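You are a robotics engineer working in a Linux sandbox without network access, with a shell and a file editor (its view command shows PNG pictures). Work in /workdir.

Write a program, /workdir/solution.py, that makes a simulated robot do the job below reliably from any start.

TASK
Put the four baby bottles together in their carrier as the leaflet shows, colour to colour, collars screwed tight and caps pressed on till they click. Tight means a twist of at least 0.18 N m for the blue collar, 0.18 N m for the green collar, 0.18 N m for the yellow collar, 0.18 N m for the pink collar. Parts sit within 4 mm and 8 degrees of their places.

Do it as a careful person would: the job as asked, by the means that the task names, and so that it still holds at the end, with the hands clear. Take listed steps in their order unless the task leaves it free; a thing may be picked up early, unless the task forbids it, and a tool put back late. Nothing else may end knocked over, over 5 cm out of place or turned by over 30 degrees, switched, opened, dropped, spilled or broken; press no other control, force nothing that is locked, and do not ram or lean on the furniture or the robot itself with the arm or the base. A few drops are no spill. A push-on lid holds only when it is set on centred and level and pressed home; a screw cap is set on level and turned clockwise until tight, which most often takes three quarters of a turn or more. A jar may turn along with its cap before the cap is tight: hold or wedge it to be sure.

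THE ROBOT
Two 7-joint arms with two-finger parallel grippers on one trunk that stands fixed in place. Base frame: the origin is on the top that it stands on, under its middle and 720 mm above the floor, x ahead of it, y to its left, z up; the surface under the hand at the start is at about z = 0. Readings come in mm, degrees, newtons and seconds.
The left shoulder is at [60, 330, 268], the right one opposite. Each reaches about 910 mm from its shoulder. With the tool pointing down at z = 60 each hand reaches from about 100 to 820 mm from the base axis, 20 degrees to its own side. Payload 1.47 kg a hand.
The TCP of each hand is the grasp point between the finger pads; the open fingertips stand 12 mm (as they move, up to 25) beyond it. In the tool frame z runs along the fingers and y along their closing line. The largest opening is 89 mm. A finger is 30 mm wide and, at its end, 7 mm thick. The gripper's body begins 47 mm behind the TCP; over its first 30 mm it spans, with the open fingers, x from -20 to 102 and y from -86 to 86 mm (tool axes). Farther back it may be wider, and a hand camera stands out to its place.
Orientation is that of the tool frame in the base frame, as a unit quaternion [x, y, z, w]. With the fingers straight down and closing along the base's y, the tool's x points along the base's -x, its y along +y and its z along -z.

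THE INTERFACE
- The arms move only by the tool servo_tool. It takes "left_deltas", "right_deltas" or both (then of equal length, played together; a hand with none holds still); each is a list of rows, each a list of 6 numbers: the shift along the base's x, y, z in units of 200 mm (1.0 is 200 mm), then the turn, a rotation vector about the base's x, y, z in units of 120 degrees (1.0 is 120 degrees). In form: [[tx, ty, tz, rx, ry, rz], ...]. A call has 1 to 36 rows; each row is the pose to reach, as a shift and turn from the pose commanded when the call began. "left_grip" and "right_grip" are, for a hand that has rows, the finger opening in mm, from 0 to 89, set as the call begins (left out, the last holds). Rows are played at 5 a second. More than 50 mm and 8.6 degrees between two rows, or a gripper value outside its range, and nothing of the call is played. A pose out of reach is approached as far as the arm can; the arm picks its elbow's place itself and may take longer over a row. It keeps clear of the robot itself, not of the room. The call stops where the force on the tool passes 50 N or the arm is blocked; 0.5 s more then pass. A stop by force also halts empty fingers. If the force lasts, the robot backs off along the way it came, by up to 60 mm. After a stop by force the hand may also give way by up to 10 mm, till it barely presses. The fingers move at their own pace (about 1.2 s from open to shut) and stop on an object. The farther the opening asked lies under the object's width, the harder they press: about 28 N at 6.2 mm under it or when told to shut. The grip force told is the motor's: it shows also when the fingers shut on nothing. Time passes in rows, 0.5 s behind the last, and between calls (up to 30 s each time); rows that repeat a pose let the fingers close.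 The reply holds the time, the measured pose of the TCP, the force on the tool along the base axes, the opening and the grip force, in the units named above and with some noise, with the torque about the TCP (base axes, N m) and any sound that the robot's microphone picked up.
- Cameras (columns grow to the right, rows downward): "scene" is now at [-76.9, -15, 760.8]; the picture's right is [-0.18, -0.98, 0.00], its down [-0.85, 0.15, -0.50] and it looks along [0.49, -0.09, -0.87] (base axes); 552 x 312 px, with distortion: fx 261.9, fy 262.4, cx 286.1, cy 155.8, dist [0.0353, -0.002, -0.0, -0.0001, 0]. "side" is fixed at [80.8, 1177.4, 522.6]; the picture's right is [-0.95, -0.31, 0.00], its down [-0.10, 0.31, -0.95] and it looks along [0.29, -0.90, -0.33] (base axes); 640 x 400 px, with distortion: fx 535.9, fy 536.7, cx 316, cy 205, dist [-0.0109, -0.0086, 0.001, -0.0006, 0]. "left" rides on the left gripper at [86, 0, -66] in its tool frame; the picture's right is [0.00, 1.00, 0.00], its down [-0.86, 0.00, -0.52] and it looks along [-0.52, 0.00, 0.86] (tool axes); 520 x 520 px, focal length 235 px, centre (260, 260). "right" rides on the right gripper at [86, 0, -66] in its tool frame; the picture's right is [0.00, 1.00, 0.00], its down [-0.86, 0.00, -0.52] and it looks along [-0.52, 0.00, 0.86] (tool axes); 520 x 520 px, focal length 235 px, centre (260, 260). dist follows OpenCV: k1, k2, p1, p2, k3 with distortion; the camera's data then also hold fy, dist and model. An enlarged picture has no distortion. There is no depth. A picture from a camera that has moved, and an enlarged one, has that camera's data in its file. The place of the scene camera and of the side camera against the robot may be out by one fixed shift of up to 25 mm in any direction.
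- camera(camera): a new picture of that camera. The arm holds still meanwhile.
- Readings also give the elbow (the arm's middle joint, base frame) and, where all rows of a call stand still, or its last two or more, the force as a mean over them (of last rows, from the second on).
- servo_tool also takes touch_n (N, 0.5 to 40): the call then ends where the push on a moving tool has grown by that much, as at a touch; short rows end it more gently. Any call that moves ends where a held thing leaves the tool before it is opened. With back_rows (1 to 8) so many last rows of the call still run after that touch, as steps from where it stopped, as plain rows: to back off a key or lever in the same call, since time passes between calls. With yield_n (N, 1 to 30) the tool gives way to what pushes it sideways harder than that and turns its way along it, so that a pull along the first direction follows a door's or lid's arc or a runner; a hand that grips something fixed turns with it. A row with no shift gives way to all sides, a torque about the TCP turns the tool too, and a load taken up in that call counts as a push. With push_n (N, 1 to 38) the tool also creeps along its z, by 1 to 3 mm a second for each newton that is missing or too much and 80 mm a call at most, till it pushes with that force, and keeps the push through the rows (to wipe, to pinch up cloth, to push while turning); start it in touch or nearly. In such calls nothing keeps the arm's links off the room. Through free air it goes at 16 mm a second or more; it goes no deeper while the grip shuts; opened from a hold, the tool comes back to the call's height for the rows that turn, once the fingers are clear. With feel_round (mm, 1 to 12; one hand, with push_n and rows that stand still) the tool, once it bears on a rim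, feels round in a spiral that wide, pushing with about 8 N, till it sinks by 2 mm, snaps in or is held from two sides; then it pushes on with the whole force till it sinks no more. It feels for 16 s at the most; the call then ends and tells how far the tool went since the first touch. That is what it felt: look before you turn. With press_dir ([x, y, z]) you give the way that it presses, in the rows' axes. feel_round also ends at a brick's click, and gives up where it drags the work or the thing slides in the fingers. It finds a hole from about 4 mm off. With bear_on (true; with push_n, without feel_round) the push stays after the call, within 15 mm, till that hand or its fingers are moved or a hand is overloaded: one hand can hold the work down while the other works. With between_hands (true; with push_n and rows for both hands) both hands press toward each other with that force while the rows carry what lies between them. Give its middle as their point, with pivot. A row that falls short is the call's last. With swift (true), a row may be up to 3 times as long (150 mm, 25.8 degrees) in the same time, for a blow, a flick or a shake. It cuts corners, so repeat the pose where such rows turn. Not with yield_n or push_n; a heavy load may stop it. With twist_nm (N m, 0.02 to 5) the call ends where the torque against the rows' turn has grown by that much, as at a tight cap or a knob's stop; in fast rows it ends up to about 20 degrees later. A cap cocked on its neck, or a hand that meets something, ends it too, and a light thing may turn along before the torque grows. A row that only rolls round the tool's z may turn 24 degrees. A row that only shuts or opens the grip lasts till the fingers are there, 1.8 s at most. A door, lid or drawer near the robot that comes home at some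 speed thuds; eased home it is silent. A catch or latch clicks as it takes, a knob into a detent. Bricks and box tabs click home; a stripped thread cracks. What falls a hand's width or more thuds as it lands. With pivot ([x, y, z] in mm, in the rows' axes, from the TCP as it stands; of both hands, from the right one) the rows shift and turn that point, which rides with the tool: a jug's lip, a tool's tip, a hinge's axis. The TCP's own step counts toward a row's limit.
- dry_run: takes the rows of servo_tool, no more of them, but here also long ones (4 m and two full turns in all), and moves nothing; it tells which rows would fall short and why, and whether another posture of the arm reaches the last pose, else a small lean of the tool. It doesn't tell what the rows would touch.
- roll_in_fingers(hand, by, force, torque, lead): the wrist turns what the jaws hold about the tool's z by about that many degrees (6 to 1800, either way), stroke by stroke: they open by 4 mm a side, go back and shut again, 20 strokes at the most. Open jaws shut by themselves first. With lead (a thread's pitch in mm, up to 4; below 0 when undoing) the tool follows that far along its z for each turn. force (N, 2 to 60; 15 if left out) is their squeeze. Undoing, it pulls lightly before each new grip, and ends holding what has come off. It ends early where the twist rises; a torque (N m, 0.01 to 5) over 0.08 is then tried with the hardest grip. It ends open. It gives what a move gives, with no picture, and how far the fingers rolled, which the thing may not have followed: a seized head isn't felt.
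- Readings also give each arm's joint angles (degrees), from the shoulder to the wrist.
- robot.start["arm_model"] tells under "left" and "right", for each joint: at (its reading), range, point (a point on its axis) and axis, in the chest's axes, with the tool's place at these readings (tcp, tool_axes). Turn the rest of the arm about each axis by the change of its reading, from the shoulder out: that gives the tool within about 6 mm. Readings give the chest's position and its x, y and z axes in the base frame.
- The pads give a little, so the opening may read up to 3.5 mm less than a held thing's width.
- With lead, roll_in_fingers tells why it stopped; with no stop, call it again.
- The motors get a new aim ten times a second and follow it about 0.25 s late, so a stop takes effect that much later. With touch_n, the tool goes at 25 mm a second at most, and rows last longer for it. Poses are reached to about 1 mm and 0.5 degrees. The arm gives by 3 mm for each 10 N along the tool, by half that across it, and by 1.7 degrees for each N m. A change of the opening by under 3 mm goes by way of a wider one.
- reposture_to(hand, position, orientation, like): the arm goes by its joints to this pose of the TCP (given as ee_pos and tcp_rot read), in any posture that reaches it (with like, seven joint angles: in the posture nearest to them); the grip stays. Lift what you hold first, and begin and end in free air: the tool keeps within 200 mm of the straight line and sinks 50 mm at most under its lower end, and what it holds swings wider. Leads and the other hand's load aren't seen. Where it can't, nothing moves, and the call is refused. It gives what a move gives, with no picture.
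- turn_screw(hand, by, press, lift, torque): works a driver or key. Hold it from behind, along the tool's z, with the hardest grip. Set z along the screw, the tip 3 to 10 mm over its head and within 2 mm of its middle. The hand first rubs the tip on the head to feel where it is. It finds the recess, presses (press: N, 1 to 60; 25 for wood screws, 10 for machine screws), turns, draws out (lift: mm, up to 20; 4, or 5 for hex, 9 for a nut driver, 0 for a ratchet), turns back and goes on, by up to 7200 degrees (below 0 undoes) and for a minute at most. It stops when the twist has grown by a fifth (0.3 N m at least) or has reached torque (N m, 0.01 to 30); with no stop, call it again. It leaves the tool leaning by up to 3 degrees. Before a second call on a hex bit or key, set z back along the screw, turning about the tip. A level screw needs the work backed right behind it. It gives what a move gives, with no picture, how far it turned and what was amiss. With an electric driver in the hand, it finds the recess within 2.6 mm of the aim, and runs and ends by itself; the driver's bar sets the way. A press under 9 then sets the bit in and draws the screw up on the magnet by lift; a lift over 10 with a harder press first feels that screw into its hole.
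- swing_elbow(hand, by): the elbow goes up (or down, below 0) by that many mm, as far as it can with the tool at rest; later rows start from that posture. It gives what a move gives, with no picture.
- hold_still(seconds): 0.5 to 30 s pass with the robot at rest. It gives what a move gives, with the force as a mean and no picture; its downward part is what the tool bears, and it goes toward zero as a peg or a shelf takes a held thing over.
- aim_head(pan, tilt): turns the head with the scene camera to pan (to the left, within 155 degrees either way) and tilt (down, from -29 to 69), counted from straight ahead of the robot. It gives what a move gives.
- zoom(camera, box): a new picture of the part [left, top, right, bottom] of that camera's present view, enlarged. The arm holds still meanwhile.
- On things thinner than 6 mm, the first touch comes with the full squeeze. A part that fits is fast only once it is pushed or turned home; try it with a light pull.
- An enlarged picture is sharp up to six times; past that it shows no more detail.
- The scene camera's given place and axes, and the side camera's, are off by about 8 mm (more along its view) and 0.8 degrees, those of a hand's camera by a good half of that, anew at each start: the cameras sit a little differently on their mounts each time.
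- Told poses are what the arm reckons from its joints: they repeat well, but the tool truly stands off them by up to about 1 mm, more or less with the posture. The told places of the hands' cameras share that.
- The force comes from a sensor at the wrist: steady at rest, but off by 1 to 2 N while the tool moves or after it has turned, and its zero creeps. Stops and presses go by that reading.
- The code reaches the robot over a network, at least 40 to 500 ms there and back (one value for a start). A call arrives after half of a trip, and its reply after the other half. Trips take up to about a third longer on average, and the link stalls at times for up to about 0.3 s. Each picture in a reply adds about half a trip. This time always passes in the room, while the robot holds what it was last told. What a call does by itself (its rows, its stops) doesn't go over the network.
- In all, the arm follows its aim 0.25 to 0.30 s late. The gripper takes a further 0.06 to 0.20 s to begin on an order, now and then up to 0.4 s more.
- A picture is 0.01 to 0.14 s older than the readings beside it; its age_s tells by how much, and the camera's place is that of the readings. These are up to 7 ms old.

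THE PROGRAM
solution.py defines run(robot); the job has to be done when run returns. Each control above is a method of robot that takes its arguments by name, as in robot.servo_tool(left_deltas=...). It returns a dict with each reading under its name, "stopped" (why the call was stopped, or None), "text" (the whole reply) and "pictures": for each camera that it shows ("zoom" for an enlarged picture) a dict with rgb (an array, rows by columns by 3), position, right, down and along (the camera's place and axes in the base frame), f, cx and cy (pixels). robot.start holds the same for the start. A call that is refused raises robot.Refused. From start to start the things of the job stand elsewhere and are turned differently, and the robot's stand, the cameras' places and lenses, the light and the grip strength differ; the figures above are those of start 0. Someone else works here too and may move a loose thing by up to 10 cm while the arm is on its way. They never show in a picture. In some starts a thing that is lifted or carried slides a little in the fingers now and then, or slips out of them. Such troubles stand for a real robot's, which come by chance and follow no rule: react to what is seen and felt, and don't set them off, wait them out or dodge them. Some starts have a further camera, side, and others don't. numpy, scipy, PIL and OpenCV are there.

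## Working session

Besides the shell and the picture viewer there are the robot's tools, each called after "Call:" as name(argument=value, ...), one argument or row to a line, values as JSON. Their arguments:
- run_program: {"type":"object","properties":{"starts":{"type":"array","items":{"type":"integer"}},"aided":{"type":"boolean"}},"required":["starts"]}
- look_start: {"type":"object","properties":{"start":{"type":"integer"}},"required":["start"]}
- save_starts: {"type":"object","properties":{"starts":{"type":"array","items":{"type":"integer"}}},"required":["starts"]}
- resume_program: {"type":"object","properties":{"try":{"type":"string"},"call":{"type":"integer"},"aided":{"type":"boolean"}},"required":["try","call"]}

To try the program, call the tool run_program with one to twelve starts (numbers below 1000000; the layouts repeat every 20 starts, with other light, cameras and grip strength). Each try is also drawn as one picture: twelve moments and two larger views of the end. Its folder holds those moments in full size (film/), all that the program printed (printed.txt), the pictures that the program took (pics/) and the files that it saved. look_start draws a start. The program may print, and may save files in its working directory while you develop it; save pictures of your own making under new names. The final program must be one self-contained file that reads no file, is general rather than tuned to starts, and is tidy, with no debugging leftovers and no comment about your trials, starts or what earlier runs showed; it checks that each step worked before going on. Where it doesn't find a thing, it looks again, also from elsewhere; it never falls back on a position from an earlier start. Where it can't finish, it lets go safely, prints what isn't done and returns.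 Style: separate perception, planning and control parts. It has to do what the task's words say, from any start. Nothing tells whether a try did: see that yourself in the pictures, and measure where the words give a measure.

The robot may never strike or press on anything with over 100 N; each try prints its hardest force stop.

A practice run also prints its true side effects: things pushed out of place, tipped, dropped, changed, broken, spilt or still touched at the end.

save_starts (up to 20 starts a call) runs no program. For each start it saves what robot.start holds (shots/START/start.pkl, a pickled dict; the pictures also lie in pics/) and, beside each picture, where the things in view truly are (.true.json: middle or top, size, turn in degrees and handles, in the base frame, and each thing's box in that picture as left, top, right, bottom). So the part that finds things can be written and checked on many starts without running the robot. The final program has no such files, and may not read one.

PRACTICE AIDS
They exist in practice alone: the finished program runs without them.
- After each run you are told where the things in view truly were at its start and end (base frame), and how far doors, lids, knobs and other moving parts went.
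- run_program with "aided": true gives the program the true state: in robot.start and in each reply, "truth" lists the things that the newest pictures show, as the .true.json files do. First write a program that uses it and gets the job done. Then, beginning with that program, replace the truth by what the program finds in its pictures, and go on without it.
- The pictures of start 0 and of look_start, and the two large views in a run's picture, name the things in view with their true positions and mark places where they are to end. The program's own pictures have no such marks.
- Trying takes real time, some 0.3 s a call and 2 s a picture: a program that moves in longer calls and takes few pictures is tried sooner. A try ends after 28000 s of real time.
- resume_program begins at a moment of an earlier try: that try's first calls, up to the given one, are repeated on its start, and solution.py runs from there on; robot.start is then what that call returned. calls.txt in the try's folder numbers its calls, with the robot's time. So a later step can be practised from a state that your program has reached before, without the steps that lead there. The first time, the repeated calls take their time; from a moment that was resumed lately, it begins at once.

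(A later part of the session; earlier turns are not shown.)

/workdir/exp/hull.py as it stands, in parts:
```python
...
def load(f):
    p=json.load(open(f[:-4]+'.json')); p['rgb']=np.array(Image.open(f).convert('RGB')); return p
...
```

```bash
cd /workdir && cat src/f_control.py src/d_find.py && cat exp/e16.py
```

```text
# ======================================================================================
# Control
# ======================================================================================


class Mishap(Exception):
    """A step did not go as planned."""


class Arm:
    """One arm with its gripper and its camera."""
    GIVE = 0.3

    def __init__(self, robot, hand, readings):
        self.robot, self.hand, self.readings = robot, hand, readings
        self.lens = Lens(robot.start["pictures"][hand], self.pose)
        self.grip = None
        self.clicked = False
        self.slack = np.zeros(3)

    def _reading(self, name):
        return np.array(self.readings[f"{self.hand}_{name}"], float)

    @property
    def pose(self):
        return Pose(self._reading("ee_pos"), Rotation.from_quat(self._reading("tcp_rot")).as_matrix())

    @property
    def joints(self):
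        return self._reading("joint angles")

    @property
    def opening(self):
        return float(self._reading("gripper_width"))

    @property
    def force(self):
        return self._reading("contact_force")

    @property
    def twist(self):
        return float(self._reading("moment")[2])

    @property
    def holding(self):
        """Whether the fingers are as far apart as the part that they took is wide."""
        return self.grip is not None and -5 < self.opening - self.grip.width < 4

    def _call(self, control, **arguments):
        try:
            reply = getattr(self.robot, control)(**arguments)
        except self.robot.Refused as refusal:
            raise Mishap(f"{control} was refused: {refusal}") from None
        self.readings.update(reply)
        self.clicked |= any(line.startswith("heard") and ("snap" in line or "click" in line) for line in reply["text"].splitlines())
        return reply

    def view(self, picture):
        return View(picture, self.lens, self.pose.position, self.opening)

    def look(self):
        return self.view(self._call("camera", camera=self.hand)["pictures"][self.hand])

    def zoom(self, points):
        return self.view(self._call("zoom", camera=self.hand, box=self.lens.frame(self.pose, points))["pictures"]["zoom"])

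    def _rows(self, poses):
        """Shifts and turns, in mm and degrees, from where the tool is to each pose."""
        here, rows, last = self.pose, [], np.zeros(3)
        for position, rotation in poses:
            turn = Rotation.from_matrix(rotation @ here.rotation.T).as_rotvec(degrees=True)
            last = min(turn, turn - 360 * unit(turn), key=lambda option: np.linalg.norm(option - last))
            rows.append(np.r_[position - here.position, last])
        return np.array(rows)

    def _deltas(self, rows):
        return {f"{self.hand}_deltas": (np.asarray(rows) / np.repeat([200, 120], 3)).tolist()}

    def _play(self, rows, opening=None, **options):
        if opening is not None:
            options[f"{self.hand}_grip"] = float(opening)
        reply = self._call("servo_tool", **self._deltas(rows), **options)
        self.slack *= not reply["stopped"]
        return reply

    def _steps(self, poses, stride):
        """Poses along the way through the given ones, a row's length apart."""
        corners = [self.pose, *poses]
        marks = np.r_[0, np.cumsum([(a.apart(b) / (stride, 8.0)).max() + 1e-6 for a, b in zip(corners, corners[1:])])]
        along = np.interp(np.linspace(0, marks[-1], int(marks[-1]) + 2)[1:], marks, np.arange(len(marks)))
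        legs = np.minimum(along.astype(int), len(poses) - 1)
        return [corners[leg].toward(corners[leg + 1], share) for leg, share in zip(legs, along - legs)]

    def can_follow(self, poses):
        chosen = [poses[k] for k in np.unique(np.linspace(0, len(poses) - 1, 36).round().astype(int))]
        try:
            return "fall short" not in self.robot.dry_run(**self._deltas(self._rows(chosen)))["text"]
        except self.robot.Refused:
            return False

    def check_grip(self):
        if self.grip and not self.holding:
            raise Mishap(f"the {self.grip.held.name} is not in the fingers, which stand at {self.opening:.0f} mm")

    def follow(self, poses, opening=None):
        """Go through the poses in free air."""
        while poses:
            poses = self._steps(poses, 24.0 if self.grip else 36.0)
            rows = self._rows(poses[:35])
            sharp = np.linalg.norm(np.diff(rows[:, 3:], axis=0), axis=1) > 8.5
            count = 1 + sharp.argmax() if sharp.any() else len(rows)
            stopped = self._play([*rows[:count], rows[count - 1]], opening)["stopped"]
            self.check_grip()
            if stopped or (self.pose.apart(poses[count - 1]) > (12, 6)).any():
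                raise Mishap(f"the {self.hand} hand did not get through: {stopped or 'out of reach'}")
            poses, opening = poses[count:], None

    def feel(self, goal, force, stride=8.0):
        """Go straight to goal, but stop at a touch of that force."""
        rows = self._rows(self._steps([goal], max(stride, self.pose.apart(goal)[0] / 30)))
        self._play([*rows, rows[-1]], touch_n=force)
        self.check_grip()

    def set_opening(self, opening):
        self._play(np.zeros((1, 6)), opening)

    def pinch(self):
        """Shut the fingers while their tips press lightly on what is under them."""
        self._play(np.zeros((8, 6)), 0, push_n=7)

    def take_posture(self, joints):
        """Go over to the posture nearest to those joint angles, with the tool where it is."""
        self._call("reposture_to", hand=self.hand, position=self._reading("ee_pos").tolist(),
                   orientation=self._reading("tcp_rot").tolist(), like=list(map(float, joints)))
        self.check_grip()

    def bear_down(self, centre, push):
        """Push down over centre, and make up for the arm's giving way sideways under that force."""
        self._play(np.zeros((3, 6)), push_n=min(push, 20))
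        shift = (centre - self.pose.position + self.GIVE * self.force) * [1, 1, 0] * max(push / 20, 1)
        self.slack = shift.copy()
        self._play([np.r_[shift * share, 0, 0, 0] for share in (0.4, 0.7, 1, 1)], push_n=push)

    def turn(self, degrees, pace=20.0, **options):
        """Roll the tool clockwise, as seen from behind it; gives the angle made and whether the call was stopped."""
        before, count = self.pose.rotation, int(abs(degrees) / pace) + 1
        rows = [np.r_[0, 0, 0, before[:, 2] * degrees * k / count] for k in range(1, count + 1)]
        wrist = self.joints[6]
        stopped = self._play([*rows, rows[-1]], **options)["stopped"]
        made = Rotation.from_matrix(before.T @ self.pose.rotation).as_rotvec(degrees=True)[2]
        rough = (self.joints[6] - wrist) * (1 if self.hand == "right" else -1)
        return rough + (made - rough + 180) % 360 - 180, stopped

    def rise(self, height):
        """Go up from the pose last commanded, which after bearing down lies under and beside the tool."""
        self._play([np.r_[height * share * UP - self.slack, 0, 0, 0] for share in (0.7, 1, 1)])
        self.slack = np.zeros(3)


class Towel:
    """The cells of the table over which the pictures, from whatever side, all show cloth."""
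    LEVELS = np.arange(3.0, 30.0, 6.0)

    def __init__(self, views, parts):
        near = TableGrid.mosaic(views, lambda v: np.dstack([v.cloth] * 2).astype(np.float32), 15.0)[..., 0] > 0.3
        points = TableGrid.points(0.0)[near][:, None] + np.outer(self.LEVELS, UP)
        seen, shown = np.zeros((2, *points.shape[:2]))
        for view in views if near.any() else ():
            plain = view.sees(points) & (np.linalg.norm(view.eye - points, axis=2) < 2.2 * view.eye[2])
            cloth = view.shows_cloth(points)
            ask = plain & ~cloth
            plain[ask] = ~blocked(points[ask], view.eye, parts)
            seen, shown = seen + plain, shown + (plain & cloth)
        covered = np.zeros(near.shape, np.uint8)
        covered[near] = (shown > 0.8 * seen).any(1)
        covered = patches(covered, cv2.erode(covered, disc(9)))
        depths = ndimage.distance_transform_edt(covered) * TableGrid.CELL
        self.cells, self.depths = TableGrid.points(0.0)[covered], depths[covered]
        self.heights = covered * np.minimum(15 + depths, 55)
        self.gaps = ndimage.distance_transform_edt(~covered) * TableGrid.CELL + (0 if covered.any() else 1e3)
        self.middle = self.cells.mean(0) if covered.any() else None

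    def gap(self, points):
        """How far the cloth is from each point, as seen from above."""
        return TableGrid.lookup(self.gaps, points)

    def touches(self, part):
        return self.gap(part.surface()).min() < 8

    def covers(self, points):
        return TableGrid.lookup(self.heights, points) > points[..., 2]


class Ground:
    """What covers the table: bare wood, a mat, or the towel."""
    MAT = 8.0

    def __init__(self, views):
        def layers(view):
            red, yellow = view.tones[..., 1], view.tones[..., 2]
            return np.dstack([(np.abs(red - 0.3 * yellow) < 0.09) & (np.abs(yellow) < 0.25), yellow < -0.35]).astype(np.float32)

        self.wood, grey = TableGrid.mosaic(views, layers, 0.0).transpose(2, 0, 1)
        grey = cv2.morphologyEx(np.uint8(grey > 0.6), cv2.MORPH_CLOSE, disc(5))
        self.mats = self.MAT * patches(grey, cv2.erode(grey, disc(25)))
        self.towel = Towel(views, ())

    def height(self, points):
        return np.maximum(TableGrid.lookup(self.mats, points), TableGrid.lookup(self.towel.heights, points))

    def bare_places(self, room):
        """Points well away from the table's edges with that many mm of bare wood all round."""
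        free = ndimage.distance_transform_edt((self.wood > 0.6) & (self.towel.heights == 0)) * TableGrid.CELL > room
        top = cv2.fillConvexPoly(np.zeros(free.shape, np.uint8), cv2.convexHull(np.argwhere(free.T).astype(np.int32)), 1)
        free &= ndimage.distance_transform_edt(np.pad(top, 1))[1:-1, 1:-1] * TableGrid.CELL > 70
        return TableGrid.points(0.0)[::6, ::6][free[::6, ::6]]


def find_leaflet(views, ground):
    """The leaflet: a wide, deep patch that is not wood, with wood before it and to both sides."""
    x, y = np.meshgrid(*[np.arange(-260, 261, TableGrid.CELL)] * 2, indexing="ij")
    half = Leaflet.HALF_WIDTH
    zones = ((x < 0) & (x > -20) & (abs(y) < half), (x > 0) & (x < 130) & (abs(y) < half),
             (x > 0) & (x < 20) & (abs(y) < half), (x > 0) & (x < 30) & (abs(y) > half) & (abs(y) < half + 24))
    template = sum(weight * zone / zone.sum() for weight, zone in zip((1, -1, -1, 1), zones))
    match = cv2.filter2D(ground.wood, -1, template)
    foot = TableGrid.points(0.0)[np.unravel_index(match.argmax(), match.shape)]
    return fit_body(views, Leaflet(foot, np.eye(3)), (), ON_TABLE, (2.0, 1.2))


def best_views(views, point, count):
    """Pictures that show a place large and from different sides."""
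    seeing = [v for v in views if v.sees(point + np.array([[0, 0, -12], [0, 0, 12]])).any()]
    chosen = []

    def worth(view):
        novelty = min([angle_between(view.eye - point, v.eye - point) for v in chosen] + [30])
        return (novelty + 5) * view.focal / np.linalg.norm(point - view.eye)

    while seeing and len(chosen) < count:
        chosen.append(max(seeing, key=worth))
        seeing.remove(chosen[-1])
    return chosen


@dataclass
class Sighting:
    part: Part
    score: float


UNUSUAL = ((0, 12, 25, 65, 80, 110, 125, 160, 175), (0, 0.02, 0.14, 0.14, 0.06, 0.06, 0.14, 0.14, 0.06))


def sight(views, guess, others, stiffness, steps=(3.0, 2.0, 1.2)):
    """Fit a guessed part to the pictures and tell how well it then agrees with them."""
    views = best_views(views, guess.middle, 4)
    part = fit_body(views, guess, others, stiffness, steps)
    evidence = weigh(views, part, others, 1.5)
    sunk, afloat = max(-3 - part.lowest, 0), max(part.lowest - 12, 0)
    doubt = 0.02 * sunk + min(0.01 * afloat, 0.1) + np.interp(part.tilt, *UNUSUAL)
    return Sighting(part.above_table(), evidence.score * min(1.0, evidence.points / 25) - doubt)


def overlapping(a, b):
    core = a.origin + np.outer(np.linspace(0.15, 0.85, 5) * a.shape.height, a.axis)
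    return b.distance(core).min() < 0.4 * a.shape.radius


class PartSearch:
    """Looks in pictures for some of the parts, beside the things whose places are known."""
    STANDING = [UP, -UP]
    FALLEN = STANDING + [heading(a) for a in range(0, 360, 30)] + [unit(heading(a) + UP) for a in range(0, 360, 45)]
    SURE, LEAST = 0.55, 0.28

    def __init__(self, views, ground, known, allowed):
        self.views, self.ground, self.known = views, ground, list(known)
        self.spots = {colour: [] for colour in PAINTS}
        for height in (20.0, 45.0):
            mosaic = TableGrid.mosaic(views, lambda v: v.paints, height)
            for k, colour in enumerate(PAINTS):
                for spot in TableGrid.peaks(mosaic[..., k], height, 0.12, 40):
                    if allowed(spot) and all(np.linalg.norm((spot - s)[:2]) > 14 for s in self.spots[colour]):
                        self.spots[colour].append(spot)

    def find(self, wanted, guesses=()):
        """Sightings of the wanted parts, which are given as (kind, colour); guesses are tried besides the spots."""
        sightings = [sight(self.views, guess, self.known, looseness(6, 12)) for guess in guesses]
        sightings += self._try(set(wanted), self.STANDING, looseness([15, 15, 0.7], 1.0), self.known, 10)
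        sure = [s.part for s in self._choose(sightings, wanted) if s.score > self.SURE]
        missing = {w for w in wanted if wanted.count(w) > sum((p.kind, p.colour) == w for p in sure)}
        sightings += self._try(missing, self.FALLEN, looseness([15, 15, 3], 12.0), self.known + sure, 4)
        parts = [s.part for s in self._choose(sightings, wanted)]
        return [sight(self.views, p, self.known + [o for o in parts if o is not p], looseness(2.0, 3.0), (1.2, 0.3))
                for p in parts]

    def _resting(self, kind, colour, spot, axis):
        """A part with that axis on the table or on the carrier, with the middle of its paint over spot."""
        part = Part(kind, colour, spot - np.mean(SHAPES[kind].painted) * axis, axis)
        part = part.raised(TableGrid.lookup(self.ground.mats, spot) - part.lowest)
        for carrier in (body for body in self.known if isinstance(body, Carrier)):
            while carrier.distance(part.surface()).min() < -2:
                part = part.raised(4)
        return part

    def _try(self, sorts, axes, stiffness, others, most):
        parts = [o for o in others if isinstance(o, Part)]
        sightings = []
        for kind, colour in sorts:
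            spots = [s for s in self.spots[colour] if all(p.distance(s[None])[0] > 8 for p in parts)]
            for spot in spots[:most]:
                rough = [sight(self.views, self._resting(kind, colour, spot, axis), others, stiffness, (3.5,))
                         for axis in axes]
                likely = [s.part for s in sorted(rough, key=lambda s: -s.score)[:3] if s.score > 0.08]
                fine = [sight(self.views, part, others, stiffness) for part in likely]
                sightings += fine + [sight(self.views, s.part.pointing(-s.part.axis), others, stiffness)
                                     for s in fine if abs(s.part.tilt - 90) < 20]
        return sightings

    def _choose(self, sightings, wanted):
        """The set of sightings that explains the pictures best with no two parts in one place."""
        def best(pool, kinds):
            if not pool:
                return []
            first, rest = pool[0], pool[1:]
            options = [best(rest, kinds)]
            if first.part.kind in kinds:
                apart = [s for s in rest if not overlapping(s.part, first.part)]
                at = kinds.index(first.part.kind)
                options.append([first] + best(apart, kinds[:at] + kinds[at + 1:]))
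            return max(options, key=lambda option: sum(s.score - self.LEAST for s in option))

        chosen = []
        for colour in PAINTS:
            pool, taken = [], [k for k in self.known if isinstance(k, Part)] + [s.part for s in chosen]
            for sighting in sorted(sightings, key=lambda s: -s.score):
                part = sighting.part
                rivals = taken + [s.part for s in pool if s.part.kind == part.kind]
                if part.colour == colour and sighting.score > self.LEAST and not any(overlapping(part, r) for r in rivals):
                    pool.append(sighting)
            chosen += best(pool[:9], [kind for kind, paint in wanted if paint == colour])
        return chosen
def _volume(views, c):
    g = np.stack(np.meshgrid(np.arange(c[0]-220, c[0]+220, 5.), np.arange(c[1]-160, c[1]+260, 5.), np.arange(2, 70, 5.), indexing='ij'), -1)
    pts = g.reshape(-1, g.shape[2], 3); ok = np.ones(pts.shape[:2], bool); n = np.zeros(pts.shape[:2])
    for v in views:
        s = v.sees(pts); ok &= ~s | v.shows_cloth(pts); n += s
    return pts[ok & (n >= 3)].mean(0)
def assemble(table, fitter):
    scout, mover, planner = fitter.scout, fitter.mover, fitter.planner
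    rng = np.random.default_rng(int(abs(table.carrier.origin[1]) * 1000))
    v0 = _volume(scout.trace_towel(), table.ground.towel.middle); home = table.ground.towel.middle
    def report(tag):
        views = scout.trace_towel(); t = table.ground.towel
        print(tag, "area shift", (t.middle - home)[:2], "volume shift", (_volume(views, t.middle) - v0), "cells", len(t.cells))
    a = rng.uniform(60, 200); towel = table.ground.towel
    place = towel.cells[(towel.cells @ heading(a)).argmax()]
    hand, pose = planner.fold(place, (home - place))
    arm = mover.use(hand)
    assert mover.travel(arm, pose.raised(FOLD), PINCH, then=[pose])
    arm.feel(pose.raised(-3), 5); arm.pinch(); arm.rise(40)
    over = Pose(home + [-10, 15, 0] + pose.position[2] * UP, pose.rotation)
    arm.follow([pose.raised(150), over.raised(330)]); arm.look()
    arm.follow([over.raised(110)]); arm.feel(over.raised(50), 3); arm.set_opening(PINCH + 10); arm.follow([over.raised(200)])
    report(f"lifted at {a:.0f}")
    for k in range(3):
        t = table.ground.towel; miss = home - t.middle
        if np.linalg.norm(miss) < 10: break
        tcp = t.middle + finger_reach(60) * UP
        poses, costs = planner._turns("right", [tcp, tcp + 100 * UP, tcp + miss], 60, table.things())
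        costs = costs + [3 * abs(p.rotation[:, 1] @ unit(miss)) for p in poses]
        pose = poses[int(np.argmin(costs))]
        assert mover.travel(arm, pose.raised(100), 60, then=[pose])
        arm.feel(pose.raised(-3), 3)
        arm._play([np.r_[miss * s, 0, 0, 0] for s in (*np.linspace(0, 1, 8), 1)], push_n=4)
        arm.rise(40); arm.follow([arm.pose.raised(60)])
        report("slid")
```

```bash
cd /workdir && cat src/a_models.py
```

```text
"""Assemble four baby bottles in their carrier: bottles, teats, collars, caps.

Sections: models of the things, perception, planning, control, the job.
Lengths are in mm, angles in degrees, places in the robot's base frame.
"""
from collections import Counter
from contextlib import suppress
from dataclasses import dataclass, field, replace
from functools import cache, cached_property
from itertools import chain as in_turn, groupby, islice, product
from typing import NamedTuple

import cv2
import numpy as np
from scipy import ndimage
from scipy.linalg import block_diag
from scipy.spatial.transform import Rotation

# ======================================================================================
# Models of the things
# ======================================================================================

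UP = np.array([0.0, 0.0, 1.0])
HANDS = ("left", "right")
KINDS = ("bottle", "teat", "collar", "cap")
COLOURS = ("blue", "green", "yellow", "pink")
PAINTS = COLOURS + ("amber",)
GLASS, HOLE, UNPAINTED = len(PAINTS), len(PAINTS) + 1, -1


def unit(v):
    v = np.asarray(v, float)
    return v / np.maximum(np.linalg.norm(v, axis=-1, keepdims=True), 1e-9)


def angle_between(a, b):
    return float(np.degrees(np.arccos(np.clip(unit(a) @ unit(b), -1, 1))))


def about(axis, degrees):
    """Rotation matrix for a turn about an axis."""
    return Rotation.from_rotvec(unit(axis) * np.radians(degrees)).as_matrix()


def swing(a, b):
    """The smallest rotation that takes direction a to direction b."""
    axis = np.cross(a, b)
    if np.linalg.norm(axis) < 1e-6:
        axis = np.cross(a, np.eye(3)[np.argmin(np.abs(a))])
    return about(axis, angle_between(a, b))


def heading(degrees):
    return np.array([np.cos(np.radians(degrees)), np.sin(np.radians(degrees)), 0.0])


def bearing(direction):
    return float(np.degrees(np.arctan2(direction[1], direction[0])))


def box_distance(points, low, high):
    """Signed distance from points to an axis-aligned box."""
    out = np.maximum(np.asarray(low) - points, points - np.asarray(high))
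    return np.linalg.norm(np.maximum(out, 0), axis=-1) + np.minimum(out.max(-1), 0)


class Pose(NamedTuple):
    """Where the tool is and how it is turned."""
    position: np.ndarray
    rotation: np.ndarray

    DOWN = np.diag([-1.0, 1.0, -1.0])

    @staticmethod
    def facing(position, yaw, roll=0.0, pitch=0.0):
        """The tool pointing down, then leant, then turned about the vertical."""
        lean = Rotation.from_rotvec([roll, pitch, 0], degrees=True).as_matrix()
        return Pose(np.array(position, float), about(UP, yaw) @ lean @ Pose.DOWN)

    @property
    def attitude(self):
        """The yaw, roll and pitch that facing takes."""
        upright = self.rotation @ self.DOWN
        turn = swing(upright[:, 2], UP) @ upright
        roll, pitch, _ = Rotation.from_matrix(turn.T @ upright).as_rotvec(degrees=True)
        return np.array([bearing(turn[:, 0]), roll, pitch])

    def raised(self, height):
        return Pose(self.position + height * UP, self.rotation)

    def backed(self, distance):
        return Pose(self.position - distance * self.rotation[:, 2], self.rotation)

    def apart(self, other):
        """The distance and the angle to another pose."""
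        turn = Rotation.from_matrix(other.rotation @ self.rotation.T).magnitude()
        return np.array([np.linalg.norm(other.position - self.position), np.degrees(turn)])

    def toward(self, other, share):
        turn = Rotation.from_matrix(other.rotation @ self.rotation.T) ** share
        return Pose(self.position + share * (other.position - self.position), turn.as_matrix() @ self.rotation)

    def to_tool(self, body):
        return body.moved(self.rotation.T, -self.position @ self.rotation)

    def to_base(self, body):
        return body.moved(self.rotation, self.position)


@dataclass
class Edges:
    """Points on the edges that a camera should see of a body.

    inward leads from each point onto the painted side, where paint names one."""
    points: np.ndarray
    tangents: np.ndarray
    inward: np.ndarray
    paint: np.ndarray

    def __getitem__(self, keep):
        return Edges(self.points[keep], self.tangents[keep], self.inward[keep], self.paint[keep])

    def moved(self, frame, origin):
        return Edges(self.points @ frame.T + origin, self.tangents @ frame.T, self.inward @ frame.T, self.paint)

    @staticmethod
    def join(pieces):
        return Edges(*(np.concatenate([getattr(p, name) for p in pieces])
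                       for name in ("points", "tangents", "inward", "paint")))

    @staticmethod
    def line(start, end, spacing, inward=UP, paint=UNPAINTED):
        run = np.subtract(end, start)
        count = max(2, int(np.linalg.norm(run) / spacing))
        return Edges(start + np.outer((np.arange(count) + 0.5) / count, run), np.tile(unit(run), (count, 1)),
                     np.tile(inward, (count, 1)), np.full(count, paint))

    @staticmethod
    def polygon(corners, spacing, paint):
        return Edges.join([Edges.line(a, b, spacing, unit(corners.mean(0) - (a + b) / 2), paint)
                           for a, b in zip(corners, np.roll(corners, -1, 0))])

    @staticmethod
    def circle(radius, height, spacing):
        count = max(8, int(2 * np.pi * radius / spacing))
        turn = (np.arange(count) + 0.5) * 2 * np.pi / count
        out = np.stack([np.cos(turn), np.sin(turn), np.zeros(count)], 1)
        return Edges(radius * out + height * UP, np.cross(UP, out), -out, np.full(count, UNPAINTED))


class Shape:
    """A body of revolution, given by (radius, height) pairs from its foot to its top."""

    def __init__(self, profile, painted=None, top_bore=0.0, foot_bore=0.0, bare=UNPAINTED):
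        self.profile = np.array([(foot_bore, 0.0), *profile, (top_bore, profile[-1][1])], float)
        self.radius, self.height = self.profile.max(0)
        self.painted = painted or (0.0, self.height)
        self.steps = np.diff(self.profile, axis=0)
        self.normals = unit(self.steps[:, ::-1] * [1, -1])
        middles = self.profile[:-1, 1] + self.steps[:, 1] / 2
        self.coloured = (middles >= self.painted[0]) & (middles <= self.painted[1])
        self.heights = self.profile[1:-1, 1] + 1e-4 * np.arange(len(profile))
        self.bare = bare
        self.sight_steps = np.geomspace(1.5, self.height + self.radius, 16)

    def radius_at(self, z):
        return np.interp(z, self.heights, self.profile[1:-1, 0])

    def contains(self, points, span=None, skin=0.5):
        low, high = span or (0.0, self.height)
        z = points[..., 2]
        inside = np.hypot(points[..., 0], points[..., 1]) < self.radius_at(z) - skin
        return inside & (z > low + skin) & (z < high - skin)

    def distance(self, points):
        """Signed distance from points, in the shape's frame, to its solid."""
        flat = np.stack([np.hypot(points[:, 0], points[:, 1]), points[:, 2]], -1)
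        starts = self.profile[:-1].copy()
        steps = self.steps.copy()
        starts[0, 0], steps[0, 0], steps[-1, 0] = 0.0, self.profile[1, 0], -self.profile[-2, 0]
        offset = flat[:, None] - starts
        along = np.clip((offset * steps).sum(-1) / (steps * steps).sum(-1), 0, 1)
        gap = np.linalg.norm(offset - along[..., None] * steps, axis=-1).min(1)
        return np.where(self.contains(points, skin=0.0), -gap, gap)

    def surface(self, around=12, spacing=10.0):
        """Points spread over the outside."""
        z = np.union1d(self.heights, np.arange(0, self.height, spacing))
        ring = np.array([heading(a) for a in np.arange(around) * 360 / around])
        return (self.radius_at(z)[:, None, None] * ring + z[:, None, None] * UP).reshape(-1, 3)

    def edges(self, eye, paint, spacing):
        """Outlines and creases as seen from eye, in the shape's frame."""
        edges = Edges.join([self._circles(eye, paint, spacing), self._flanks(eye, paint, spacing)])
        sight = unit(eye - edges.points)[:, None] * self.sight_steps[:, None]
        hidden = self.contains(edges.points[:, None] + sight).any(1)
        backed = self.contains(edges.points[:, None] - sight, self.painted).any(1)
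        if self.coloured.all():
            hole = np.abs(np.hypot(*edges.points[:, :2].T)[:, None] - self.profile[[0, -1], 0]).min(1) < 0.01
            edges.paint = np.select([hole, backed], [HOLE, UNPAINTED], edges.paint)
        else:
            rim = np.abs(edges.points[:, 2, None] - self.painted).min(1) < 0.01
            end_on = abs(unit(eye - self.height / 2 * UP)[2]) > 0.97
            edges.paint = np.where((backed & ~rim) | (end_on & (edges.paint == paint)), UNPAINTED, edges.paint)
        return edges[~hidden]

    @cache
    def _rings(self, spacing):
        """Points round every corner of the profile, with the faces below and above each."""
        rings = [(j, Edges.circle(r, z, spacing)) for j, (r, z) in enumerate(self.profile) if r > 0]
        corner = np.concatenate([np.full(len(ring.points), j) for j, ring in rings])
        return Edges.join([ring for _, ring in rings]), np.clip([corner - 1, corner], 0, len(self.steps) - 1)

    def _circles(self, eye, paint, spacing):
        rings, faces = self._rings(spacing)
        out, sight = -rings.inward, unit(eye - rings.points)
        normals = self.normals[faces]
        lit = normals[..., 0] * (out * sight).sum(1) + normals[..., 1] * sight[:, 2] > 0.03
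        (ar, az), (br, bz) = normals.transpose(0, 2, 1)
        coloured = self.coloured[faces]
        free = faces[0] == faces[1]
        sharp = free | (ar * br + az * bz < 0.88) | (coloured[0] != coloured[1])
        outline = (lit[0] != lit[1]) & (ar * bz - az * br > 0)
        shown = lit & ~(free & [faces[0] == 0, faces[0] != 0])
        tinted = shown & coloured
        from_below = np.where(tinted.any(0), tinted[0], shown[0])
        step = unit(np.where(from_below[:, None], -self.steps[faces[0]], self.steps[faces[1]]))
        paints = np.select([tinted[0] != tinted[1], outline], [paint, self.bare], UNPAINTED)
        return Edges(rings.points, rings.tangents, step[:, :1] * out + step[:, 1:] * UP,
                     paints)[(lit.all(0) & sharp) | outline]

    @cache
    def _meridian(self, spacing):
        """Points along the profile and the face that each lies on."""
        counts = np.round(np.linalg.norm(self.steps, axis=1) / spacing).astype(int)
        faces = np.repeat(np.arange(len(counts)), counts)
        along = np.concatenate([(np.arange(n) + 0.5) / max(n, 1) for n in counts])
        return self.profile[faces] + along[:, None] * self.steps[faces], faces

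    def _flanks(self, eye, paint, spacing):
        places, faces = self._meridian(spacing)
        graze = ((places - [0, eye[2]]) * self.normals[faces]).sum(1)
        span = self.normals[faces, 0] * np.hypot(eye[0], eye[1])
        keep = np.tile(np.nonzero(np.abs(graze) < span)[0], 2)
        places, faces = places[keep], faces[keep]
        turn = np.arctan2(eye[1], eye[0]) + np.repeat([-1, 1], len(keep) // 2) * np.arccos(graze[keep] / span[keep])
        out = np.stack([np.cos(turn), np.sin(turn), 0 * turn], 1)
        points, tangents, inward = (flat[:, :1] * out + flat[:, 1:] * UP
                                    for flat in (places, unit(self.steps[faces]), -self.normals[faces]))
        return Edges(points, tangents, inward, np.where(self.coloured[faces], paint, self.bare))


#SHAPES


@dataclass(eq=False)
class Part:
    """A bottle, teat, collar or cap: where the middle of its foot is and where its axis points."""
    kind: str
    colour: str
    origin: np.ndarray
    axis: np.ndarray = field(default_factory=UP.copy)

    @property
    def name(self):
        return "teat" if self.kind == "teat" else f"{self.colour} {self.kind}"

    @property
    def shape(self):
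        return SHAPES[self.kind]

    @cached_property
    def frame(self):
        return swing(UP, self.axis)

    @property
    def middle(self):
        return self.at(self.shape.height / 2)

    @property
    def size(self):
        return np.hypot(self.shape.radius, self.shape.height / 2)

    @property
    def tilt(self):
        return angle_between(self.axis, UP)

    @property
    def lowest(self):
        r, z = self.shape.profile.T
        return self.origin[2] + (z * self.axis[2] - r * np.hypot(*self.axis[:2])).min()

    def at(self, height):
        return self.origin + height * self.axis

    def moved(self, rotation, shift):
        return replace(self, origin=rotation @ self.origin + shift, axis=rotation @ self.axis)

    def upright(self):
        return replace(self, origin=self.middle - self.shape.height / 2 * UP, axis=UP)

    def pointing(self, axis):
        """The part with another axis, and its paint in the same place."""
        height = np.mean(self.shape.painted)
        return replace(self, origin=self.at(height) - height * axis, axis=axis)

    def raised(self, height):
        return replace(self, origin=self.origin + height * UP)

    def above_table(self):
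        return self.raised(max(-self.lowest, 0.0))

    def sits_at(self, seat):
        """Whether the part is where that one is, as nearly as a picture can tell."""
        offset = self.middle - seat.middle
        return np.hypot(*offset[:2]) < 3.5 and abs(offset[2]) < 3.5 and self.tilt < 6

    def surface(self):
        return self.shape.surface() @ self.frame.T + self.origin

    def contains(self, points):
        return self.shape.contains((points - self.origin) @ self.frame)

    def distance(self, points):
        return self.shape.distance((points - self.origin) @ self.frame)

    def edges(self, eye, spacing):
        frame = self.frame
        return self.shape.edges((eye - self.origin) @ frame, PAINTS.index(self.colour), spacing).moved(frame, self.origin)


@dataclass(eq=False)
class Carrier:
    """The plate with its row of wells; its x runs along the row, its y toward the labels."""
    origin: np.ndarray
    frame: np.ndarray
    colours: tuple

    FLOOR = 8.0
    PITCH = 80.0
    PLATE = np.array([[-165.0, -42.0, 0.0], [165.0, 48.0, 8.0]])
    LABEL = np.array([[-21.8, 34.1, 8.1], [21.8, 34.1, 8.1], [21.8, 44.8, 8.1], [-21.8, 44.8, 8.1]])
    BORE = (26.4, 20.0)
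    size = 175.0

    @property
    def middle(self):
        return self.origin + self.FLOOR * UP

    def _slot(self, colour):
        return np.array([(self.colours.index(colour) - 1.5) * self.PITCH, 0.0, self.FLOOR])

    def well(self, colour):
        """The middle of that well's floor."""
        return self.origin + self.frame @ self._slot(colour)

    def moved(self, rotation, shift):
        return replace(self, origin=rotation @ self.origin + shift, frame=rotation @ self.frame)

    def _from_nearest_well(self, points):
        local = (points - self.origin) @ self.frame - self.FLOOR * UP
        local[..., 0] -= (np.clip(np.round(local[..., 0] / self.PITCH + 1.5), 0, 3) - 1.5) * self.PITCH
        return local

    def contains(self, points):
        return WELL.contains(self._from_nearest_well(points))

    def distance(self, points):
        plate = box_distance((points - self.origin) @ self.frame, *self.PLATE)
        return np.minimum(plate, WELL.distance(self._from_nearest_well(points)))

    def edges(self, eye, spacing):
        local = (eye - self.origin) @ self.frame
        pieces = []
        for colour in self.colours:
            slot, paint = self._slot(colour), PAINTS.index(colour)
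            ring = WELL.edges(local - slot, paint, spacing)
            pieces.append(ring[ring.paint != UNPAINTED].moved(np.eye(3), slot))
            pieces.append(Edges.polygon(self.LABEL + [slot[0], 0, 0], spacing, paint))
        edges = Edges.join(pieces).moved(self.frame, self.origin)
        bores = [Edges.circle(*self.BORE, spacing).moved(self.frame, self.well(colour)) for colour in self.colours]
        return Edges.join([edges[~blocked(edges.points, eye, [self])], *bores])


@dataclass(eq=False)
class Leaflet:
    """The leaflet on its stand, with the wall and the window behind it.

    origin is the middle of its foot; x leads to the wall."""
    origin: np.ndarray
    frame: np.ndarray

    HALF_WIDTH = 210.0
    size = np.inf
    SLOPE = np.array([np.sin(np.radians(28)), 0.0, np.cos(np.radians(28))])
    BOXES = (((190, -2e3, -1e3), (2e3, 2e3, 2e3)), ((160, -2e3, 0), (2e3, -230, 2e3)), ((112, -2e3, 0), (2e3, -230, 40)))

    @property
    def middle(self):
        return self.origin

    def moved(self, rotation, shift):
        return replace(self, origin=rotation @ self.origin + shift, frame=rotation @ self.frame)

    def distance(self, points):
        local = (points - self.origin) @ self.frame
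        block = box_distance(local, (0, -self.HALF_WIDTH, -50), (400, self.HALF_WIDTH, 280))
        board = np.maximum(block, local @ np.cross(self.SLOPE, [0, 1, 0]))
        return np.min([board] + [box_distance(local, *box) for box in self.BOXES], axis=0)

    def edges(self, eye, spacing):
        corners = np.outer([-1, 1], [0, self.HALF_WIDTH, 0])
        lines = [Edges.line(*corners, 2 * spacing)] + [Edges.line(c, c + 250 * self.SLOPE, 2 * spacing) for c in corners]
        return Edges.join(lines).moved(self.frame, self.origin)


@dataclass
class Trunk:
    """What one hand must avoid of the robot: the head's post, both arms' columns, the other arm's shoulder."""
    hand: str

    COLUMNS = np.array([[60.0, 330.0], [60.0, -330.0]])
    middle, size = np.zeros(3), np.inf

    @staticmethod
    def post_distance(points):
        return np.minimum(box_distance(points, (-110, -45, -50), (65, 45, 135)),
                          box_distance(points, (-140, -22, -50), (25, 22, 900)))

    def distance(self, points):
        columns = np.linalg.norm(points[:, None, :2] - self.COLUMNS, axis=2)
        shoulder = np.maximum(columns[:, 1 - HANDS.index(self.hand)] - 135, 170 - points[:, 2])
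        return np.min([self.post_distance(points), columns.min(1) - 62, shoulder], axis=0)


@dataclass
class Table:
    """What is known to be on the table."""
    carrier: Carrier = None
    leaflet: Leaflet = None
    ground: "Ground" = None
    loose: list = field(default_factory=list)
    stacks: dict = field(default_factory=lambda: {colour: [] for colour in COLOURS})
    done: set = field(default_factory=set)

    SEATS = {"bottle": 0.0, "teat": 103.0, "collar": 104.0, "cap": 111.5}
    HOME = {"bottle": 0.0, "teat": 103.0, "collar": 97.5, "cap": 110.0}

    @staticmethod
    def sort(kind, colour):
        """The kind and the paint of the part that a bottle of that colour takes."""
        return kind, "amber" if kind == "teat" else colour

    def parts(self):
        return self.loose + [part for stack in self.stacks.values() for part in stack]

    def things(self, *but):
        return [thing for thing in [self.carrier] + self.parts() if thing and thing not in but]

    def fixtures(self, hand):
        return [Trunk(hand)] + ([self.leaflet] if self.leaflet else [])

    def missing(self):
        """The sorts of the parts whose places are not known."""
        sorts = [self.sort(kind, colour) for kind in KINDS for colour in COLOURS]
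        for part in self.parts():
            sorts.remove((part.kind, part.colour))
        return sorts

    def seat(self, kind, colour):
        """The part as it stands when it has just been set in its place."""
        stack = self.stacks[colour]
        foot = stack[0].origin if stack else self.carrier.well(colour)
        return Part(*self.sort(kind, colour), foot + self.SEATS[kind] * UP)

    def settle(self, kind, colour):
        """Note that the part is right home."""
        stack = self.stacks[colour]
        stack[-1] = replace(stack[-1], origin=stack[0].origin + self.HOME[kind] * UP)
        self.done.add((kind, colour))

    def unseat(self, colour):
        """Note that the top part of that stack is no longer there."""
        self.done.discard((self.stacks[colour].pop().kind, colour))

    def move_carrier(self, carrier):
        """Take over a new place of the carrier, with all that stands in it."""
        rotation = carrier.frame @ self.carrier.frame.T
        shift = carrier.origin - rotation @ self.carrier.origin
        self.stacks = {colour: [part.moved(rotation, shift) for part in stack] for colour, stack in self.stacks.items()}
        self.carrier = carrier


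def blocked(points, eye, bodies):
    """Which of the points the bodies hide from eye."""
    hidden = np.zeros(len(points), bool)
    sight, reach = unit(eye - points), np.linalg.norm(eye - points, axis=1)
    for body in bodies:
        nearest = ((body.middle - points) * sight).sum(1)
        passing = np.linalg.norm(points + nearest[:, None] * sight - body.middle, axis=1)
        ask = (passing < body.size) & (nearest > -body.size) & ~hidden
        if ask.any():
            start = np.maximum(nearest[ask] - body.size, 2.0)
            along = np.minimum(start[:, None] + np.linspace(0, min(2 * body.size, 130), 28), reach[ask, None])
            hidden[ask] = body.contains(points[ask, None] + along[..., None] * sight[ask, None]).any(1)
    return hidden


def finger_reach(opening):
    """How far the fingertips stand beyond the TCP: they swing forward as they close."""
    return 12 + np.sqrt(55 ** 2 - (35.465 - (88.9 - opening) / 2) ** 2) - 42.04


def gripper_boxes(opening):
    """The hand as boxes (low corner, high corner) in the tool frame."""
    pad, tip = opening / 2, finger_reach(opening)
    elbow = 66 + 0.23 * opening
    finger = [((-15, pad, tip - 10), (15, pad + 7, tip)),
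              ((-15, pad, tip - 38), (15, pad + 13.5, tip - 10)),
              ((-17, pad + 2, tip - 56), (17, pad + 21, tip - 38)),
              ((-19, 15, tip - 66), (19, (pad + 21 + elbow) / 2, tip - 52)),
              ((-19, 15, tip - 96), (19, elbow, tip - 66))]
    mirrored = [((lo[0], -hi[1], lo[2]), (hi[0], -lo[1], hi[2])) for lo, hi in finger]
    body = [((-22, -50, -75), (22, 50, -47)), ((-37, -50, -150), (37, 50, -75)),
            ((-56, -30, -122), (-37, 30, -83)), ((37, -24, -135), (108, 24, -62))]
    return np.array(finger + mirrored + body, float)
```

```bash
cd /workdir && cat dev.py; cat exp/ed.py; cat exp/pl12.py; cat sm lg
```

```text
# ---------------------------------------------------------------- development wrapper
import pickle as _pk, time as _tm, traceback as _tb, os as _os, resource as _rs
np.set_printoptions(precision=1, suppress=True, linewidth=220)
_log = open("log.txt", "w", buffering=1)
_S = {"n": 0, "truth": [], "clock": 0.0, "rec": [], "pic": 0}
def _L(*a): print(f"#{_S['n']} [{_S['clock']:.0f}]", *a, file=_log)
class _Proxy:
    def __init__(s, r): s._r = r; s.start = r.start; s.Refused = r.Refused
    def __getattr__(s, name):
        f = getattr(s._r, name)
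        def call(**kw):
            if _S["clock"] > _MAXCLOCK or _S.get("mishaps", 0) > _MAXMISHAPS: raise _Abort
            _S["n"] += 1
            try: r = f(**kw)
            except Exception as x: _L(name, "REFUSED", x); raise
            _S["clock"] = r.get("clock", _S["clock"])
            if r.get("truth") and name in ("camera", "zoom"): _S["truth"] = r["truth"]
            if name == "dry_run":
                if "fall short" in r["text"]: _L("  dry", r["text"][:300])
            elif name in ("camera", "zoom"): _S["pic"] += 1; _L("  " + name, _S["pic"])
            else:
                h = kw.get("hand") or ("left" if "left_deltas" in kw else "right")
                P = Pose(np.array(r[h + "_ee_pos"]), Rotation.from_quat(r[h + "_tcp_rot"]).as_matrix())
                extra = [l for l in r["text"].split("\n") if not l.startswith(("left_", "right_", "chest", "head", "clock", "left joints", "right joints", "truth"))]
                _L("  ", h[0], len(kw.get(h + "_deltas", [])), {k: (round(v, 2) if isinstance(v, float) else v) for k, v in kw.items() if "deltas" not in k and k not in ("position", "orientation", "like", "hand")}, "" if name == "servo_tool" else name, P.position, P.attitude.round(0), "F", r[h + "_contact_force"], "Mz", r[h + "_moment"][2], "w", r[h + "_gripper_width"], "q", np.round(r[h + "_joint angles"]).astype(int), " | ".join(e.split(";")[0].replace("the force on the tool changed by as much as was asked", "touch").replace(f" ({h} hand)", "") for e in extra if not e.startswith("stops so far"))[:200])
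            return r
        return call
def _true(part):
    key = {"bottle": part.colour + " baby", "teat": "teat", "collar": part.colour + " collar", "cap": part.colour + " bottle cap"}[part.kind]
    c = [t for t in _S["truth"] if key in t["name"]]
    if not c: return ""
    t = min(c, key=lambda t: np.linalg.norm(part.middle - t["centre"]))
    return f"ERR {part.middle - t['centre']} tilt {t['tilt']}"
def _P(p): return f"{p.name} {p.middle} t{p.tilt:.1f} {_true(p)}" if p else "None"
def _wrap(cls, name, before=None, after=None):
    f = getattr(cls, name)
    def g(*a, **k):
        if before: _L(name, before(*a, **k))
        r = f(*a, **k)
        if after: _L(name, "->", after(r, *a, **k))
        return r
    setattr(cls, name, g)
_close = fit_closely
def fit_closely(v, guess, others, stiffness):
    r = _close(v, guess, others, stiffness)
    _S["rec"].append(dict(n=_S["n"], pic=_S["pic"], tcp=v.tool[0], opening=v.opening, lens=dict(vars(v.lens)), guess=guess, result=r, others=list(others), stiffness=stiffness, steps=(), truth=_S["truth"]))
    e = weigh([v], r, others, 1.0)
    _L("close", f"snug {snugness(v, r, others):.2f} score {e.score:.2f}/{e.points}", _P(r), "moved", r.middle - guess.middle)
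    return r
def _lean(g): return np.degrees(np.arctan2(g.held.axis[0], -g.held.axis[2]))
_wrap(Scout, "survey", None, lambda r, s: f"carrier {s.table.carrier.origin} {bearing(s.table.carrier.frame[:,0]):.1f} leaflet {s.table.leaflet.origin} missing {s.table.missing()} " + str([(h, a.lens.error[:3], np.degrees(a.lens.error[3:])) for h, a in s.mover.arms.items()]) + "".join("\n      " + _P(p) for p in s.table.loose if p.tilt > 6))
_wrap(GripPlanner, "next_transfer", None, lambda r, *a: r and f"{r.hand} {_P(r.part)} lean {_lean(r.grip):.0f} cost {r.pick.cost:.1f} open {r.pick.opening} goal {r.goal.middle} t{r.goal.tilt:.0f}")
_wrap(Scout, "examine_held", None, lambda r, s, arm, v: f"{r} origin {arm.grip.held.origin} lean {_lean(arm.grip):.1f} roll {np.degrees(arm.grip.held.axis[1]):.1f}")
_wrap(Mover, "straighten", lambda s, arm: f"{arm.hand} drift {s._drift(arm):.0f}", lambda r, *a: r)
_wrap(Scout, "examine_seat", None, lambda r, s, arm, v, c: f"{getattr(r,'score',r):.2f} carrier {s.table.carrier.origin} {bearing(s.table.carrier.frame[:,0]):.1f} " + (_P(s.table.stacks[c][0]) if s.table.stacks[c] else str(s.table.carrier.well(c))))
_wrap(Scout, "search", lambda s, near=None: f"{s.table.missing()} {near}", lambda r, s, near=None: f"{s.table.missing()} {_P(s.table.loose[-1]) if s.table.loose else ''}")
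_wrap(Scout, "_find", None, lambda r, s, v, w, g, oc=True: f"{len(v)} views, gone {[p.name for p in g]} " + ("; ".join(f"{x.score:.2f} {_P(x.part)}" for x in r) if len(w) < 8 else str([round(float(x.score), 2) for x in r])))
_wrap(Scout, "_refind_carrier", None, lambda r, s, v: f"{r} {s.table.carrier.origin}")
_wrap(Scout, "trace_towel", None, lambda r, s: f"{len(r)} views, middle {s.table.ground.towel.middle} cells {len(s.table.ground.towel.cells)} touching {[p.name for p in s.table.loose if s.table.ground.towel.touches(p)]}")
_wrap(Scout, "_calibrate", None, lambda r, s, h: f"{h} {s.table.carrier.origin} {[round(weigh([v], s.table.carrier, (), 1.5).score, 2) for v in r]}")
_wrap(GripPlanner, "fold", lambda s, place, shift: f"{place} {shift}", lambda r, *a: r and f"{r[0]} {r[1].position} {r[1].attitude}")
class _Abort(Exception): pass
_mi = Mishap.__init__
def _minit(s, *a):
    _mi(s, *a); _L("MISHAP", *a); _S["mishaps"] = _S.get("mishaps", 0) + 1
Mishap.__init__ = _minit
class _Pickler(_pk.Pickler):
    def persistent_id(s, o):
        if isinstance(o, type) and globals().get(o.__name__) is o and o.__module__ == Pose.__module__: return o.__name__
        if isinstance(o, _Proxy): return "robot"
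def _save(fitter):
    with open(f"state_{_S['n']}.pkl", "wb") as f: _Pickler(f).dump(fitter)
def _load(path, robot):
    class U(_pk.Unpickler):
        def persistent_load(s, name): return robot if name == "robot" else globals()[name]
    return U(open(path, "rb")).load()
for _name in ("fit", "tighten", "press_cap"):
    _wrap(Fitter, _name, lambda s, *a: (_save(s), a)[1])
_RESUME = None; _MAXCLOCK = 1800; _MAXMISHAPS = 8
def _experiment(fitter): assemble(fitter.table, fitter)
#EXTRA
_run = run
def run(robot):
    t0 = _tm.time()
    try:
        if _RESUME:
            _S["n"] = int(_RESUME.split("_")[-1][:-4]); _S["clock"] = robot.start["clock"]
            _experiment(_load(_RESUME, _Proxy(robot)))
        else: _run(_Proxy(robot))
    except _Abort: print("ABORTED by the development limits")
    except Exception: _L(_tb.format_exc()); print(_tb.format_exc()[-600:])
    def plain(x):
        if isinstance(x, (Part, Carrier, Leaflet)): return (type(x).__name__, {k: v for k, v in vars(x).items() if not (k == "frame" and isinstance(x, Part))})
        return [plain(y) for y in x] if isinstance(x, list) else x
    _pk.dump([{k: plain(v) for k, v in r.items()} for r in _S["rec"]], open("fits.pkl", "wb"))
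    print(f"calls {_S['n']} pics {_S['pic']} clock {_S['clock']:.0f} real {_tm.time() - t0:.0f} cpu {_tm.process_time():.0f} MB {_rs.getrusage(0).ru_maxrss // 1024} cpus {_os.cpu_count()}")
def sub(p, old, new, n=1):
    t=open(p).read(); assert t.count(old)>=1, (p, old[:60]); open(p,'w').write(t.replace(old,new,n))
def between(p,a,b):
    t=open(p).read(); i=t.index(a); return t[i:t.index(b,i)]
A,B,C,D,P,F,G=('/workdir/src/'+n+'.py' for n in 'a_models b_fit c_find d_find e_plan f_control g_job'.split())
import sys; sys.path.insert(0,'/workdir')
import os; os.chdir('/tmp')
import importlib.util, numpy as np
spec=importlib.util.spec_from_file_location('solution','/workdir/solution.py'); S=importlib.util.module_from_spec(spec); sys.modules['solution']=S; spec.loader.exec_module(S)
f=S._load('/workdir/runs/020_start33/state_141.pkl',None)
ch=f.planner.chains['left']; print(np.degrees(ch.low),np.degrees(ch.high))
d=S.unit(np.array([535,-447,0])-ch.base); az=S.bearing(d)
for z in (135,40):
  for name,flip,pitch in (('below',0,-60),('top',180,60),('top',180,70),('top',180,50)):
    for turn in (-45,-35,-25,-15,0,15,25,35,45):
        rs=np.arange(700,940,10); P=[S.Pose.facing(ch.base+r*d+z*S.UP,az+turn+flip,0,pitch) for r in rs]
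        j,ok=ch.solve(P); st=f.planner._strain(j); g=ok&(st<3)
        print(z,name,pitch,turn,rs[ok].max() if ok.any() else '-',rs[g].max() if g.any() else '-', j[ok][-1].round() if ok.any() else '')
for p in f.table.loose: print(p.name,p.middle.round())
#!/bin/bash
# sm RUN [from] [to]: plans and mishaps of a try
awk -v lo=${2:-0} -v hi=${3:-99999} '{n=substr($1,2)+0} n>=lo && n<=hi' /workdir/runs/$1/log.txt | grep "next_transfer\|MISHAP\|survey\|REFUSED\|TOPPLE\|thud\|search ->\|refind\|Error\|passed its limit" | sed 's/ q \[[^]]*\]//; s/next_transfer -> //; s/  */ /g' | cut -c1-${4:-170} | head -70
#!/usr/bin/env python
# lg RUN FROM TO [width]: a slice of a try's log
import sys,re
run,lo,hi=sys.argv[1],int(sys.argv[2]),int(sys.argv[3]); w=int(sys.argv[4]) if len(sys.argv)>4 else 190; n=0;c=0
for l in open(f'/workdir/runs/{run}/log.txt'):
    m=re.match(r'#(\d+) ',l); n=int(m[1]) if m else n
    if lo<=n<=hi and not re.match(r'#\d+ \[\d+\]   (zoom|camera)',l) and c<110:
        l=re.sub(r' q \[[^]]*\]','',l.rstrip()); l=re.sub(r'\s+',' ',l).replace("'",""); print(l[:w]); c+=1
```

```bash
cd /workdir && ls runs | tr '\n' ' ' ; ls shots | tr '\n' ' '; cat pv pw; ls shots/19 shots/19/pics; python - <<'E'
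import json,glob
for s in (2,4,10,12,13,19):
    fs=glob.glob(f'shots/{s}/pics/*.true.json'); seen={}
    for f in fs:
        d=json.load(open(f))
        for t in (d if isinstance(d,list) else d.get('things',d)):
            seen[t['name']]=t
    print(s,[(n,[round(x) for x in t['centre']],t.get('tilt')) for n,t in seen.items() if t['centre'][1]<-380 or 'carrier' in n])
E
```

```text
002_start0 003_start0 004_start0 005_start0 006_start0 007_start0 008_start0 009_start0 010_start0 011_start14 011_start8 011_start9 012_start0 012_start1 012_start10 012_start11 012_start12 012_start15 012_start17 012_start2 012_start3 012_start4 012_start5 012_start7 013_start0 014_start0 014_start3 015_start0 015_start1 015_start10 015_start3 015_start5 015_start9 016_start10 016_start11 016_start14 016_start16 016_start17 016_start2 016_start4 016_start6 016_start8 017_start14 017_start22 017_start23 017_start24 017_start30 017_start31 017_start32 017_start33 017_start39 018_start22 018_start24 018_start30 018_start33 018_start39 019_start22 019_start24 019_start30 019_start32 019_start33 019_start39 020_start24 020_start26 020_start27 020_start30 020_start32 020_start33 020_start35 020_start38 021_start33 022_start33 023_start33 024_start33 025_start33 026_start33 027_start33 028_start33 029_start41 029_start42 029_start45 029_start47 029_start50 029_start52 029_start54 029_start56 030_start61 030_start63 030_start65 030_start67 030_start68 030_start69 030_start75 030_start76 0 1 10 11 12 13 14 15 16 17 18 19 2 3 4 5 6 7 8 9 #!/usr/bin/env python
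# pv RUN call...: the pictures taken at (or first after) those calls -> view/a.png
import sys,re,glob,os
sys.path.insert(0,'/workdir'); import tools, numpy as np, cv2
from PIL import Image
ims=[];lab=[];run=None
for a in sys.argv[1:]:
    if '_start' in a:
        run=f'/workdir/runs/{a}'
        P=[(int(m[1]),int(m[2])) for l in open(run+'/log.txt') if (m:=re.match(r'#(\d+) \[\d+\]   (?:zoom|camera) (\d+)',l))]
        have=sorted((int(os.path.basename(f).split('_')[0]),f) for f in glob.glob(run+'/pics/*.png')); have=[h for h in have if h[0]>0]; continue
    n,k=next(p for p in P if p[0]>=int(a)); ims.append(np.array(Image.open(have[k-1][1]).convert('RGB'))); lab.append(f'{run[-2:]} #{n}')
tools.montage(ims,min(4,len(ims)) if len(ims)!=6 else 3,'/workdir/view/a.png',0.6,lab)
#!/usr/bin/env python
# pw RUN from to [filter] [RUN from to filter]...: saved pictures by file number -> view/a.png
import sys,glob,os
sys.path.insert(0,'/workdir'); import tools, numpy as np, cv2
from PIL import Image
a=sys.argv[1:]; ims=[];lab=[]
while a:
    run,lo,hi,flt=a[:4]; a=a[4:]
    for f in sorted(glob.glob(f'/workdir/runs/{run}/pics/*.png'),key=lambda f:int(os.path.basename(f).split('_')[0])):
        n=int(os.path.basename(f).split('_')[0])
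        if int(lo)<=n<=int(hi) and (flt=='-' or flt in f):
            im=np.array(Image.open(f).convert('RGB')); s=360/max(im.shape[:2]); ims.append(cv2.resize(im,None,fx=s,fy=s,interpolation=cv2.INTER_AREA)); lab.append(f'{run[-2:]} #{n}')
print(lab); tools.montage(ims[:16],4,'/workdir/view/a.png',1,lab[:16])
shots/19:
pics
start.pkl

shots/19/pics:
000_left.json
000_left.png
000_left.true.json
000_right.json
000_right.png
000_right.true.json
000_scene.json
000_scene.png
000_scene.true.json
000_side.json
000_side.png
000_side.true.json
2 [('bottle carrier', [325, -22, 15], 0), ('green collar', [453, -433, 14], 12), ('pink collar', [429, -515, 10], 0)]
4 [('bottle carrier', [257, 41, 15], 0), ('yellow bottle cap', [441, -429, 24], 2), ('pink collar', [178, -471, 10], 0)]
10 [('bottle carrier', [365, -70, 15], 0), ('blue bottle cap', [358, -391, 31], 0), ('yellow bottle cap', [439, -490, 31], 0), ('pink collar', [443, -584, 11], 2)]
12 [('bottle carrier', [297, -37, 15], 0), ('green collar', [532, -418, 10], 0), ('yellow collar', [346, -408, 18], 0), ('pink collar', [378, -539, 10], 0)]
13 [('bottle carrier', [359, 13, 15], 0), ('green collar', [535, -447, 13], 8)]
19 [('bottle carrier', [370, -70, 15], 0), ('green collar', [416, -468, 18], 0), ('yellow collar', [399, -603, 10], 0), ('pink bottle cap', [509, -464, 27], 11)]
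```

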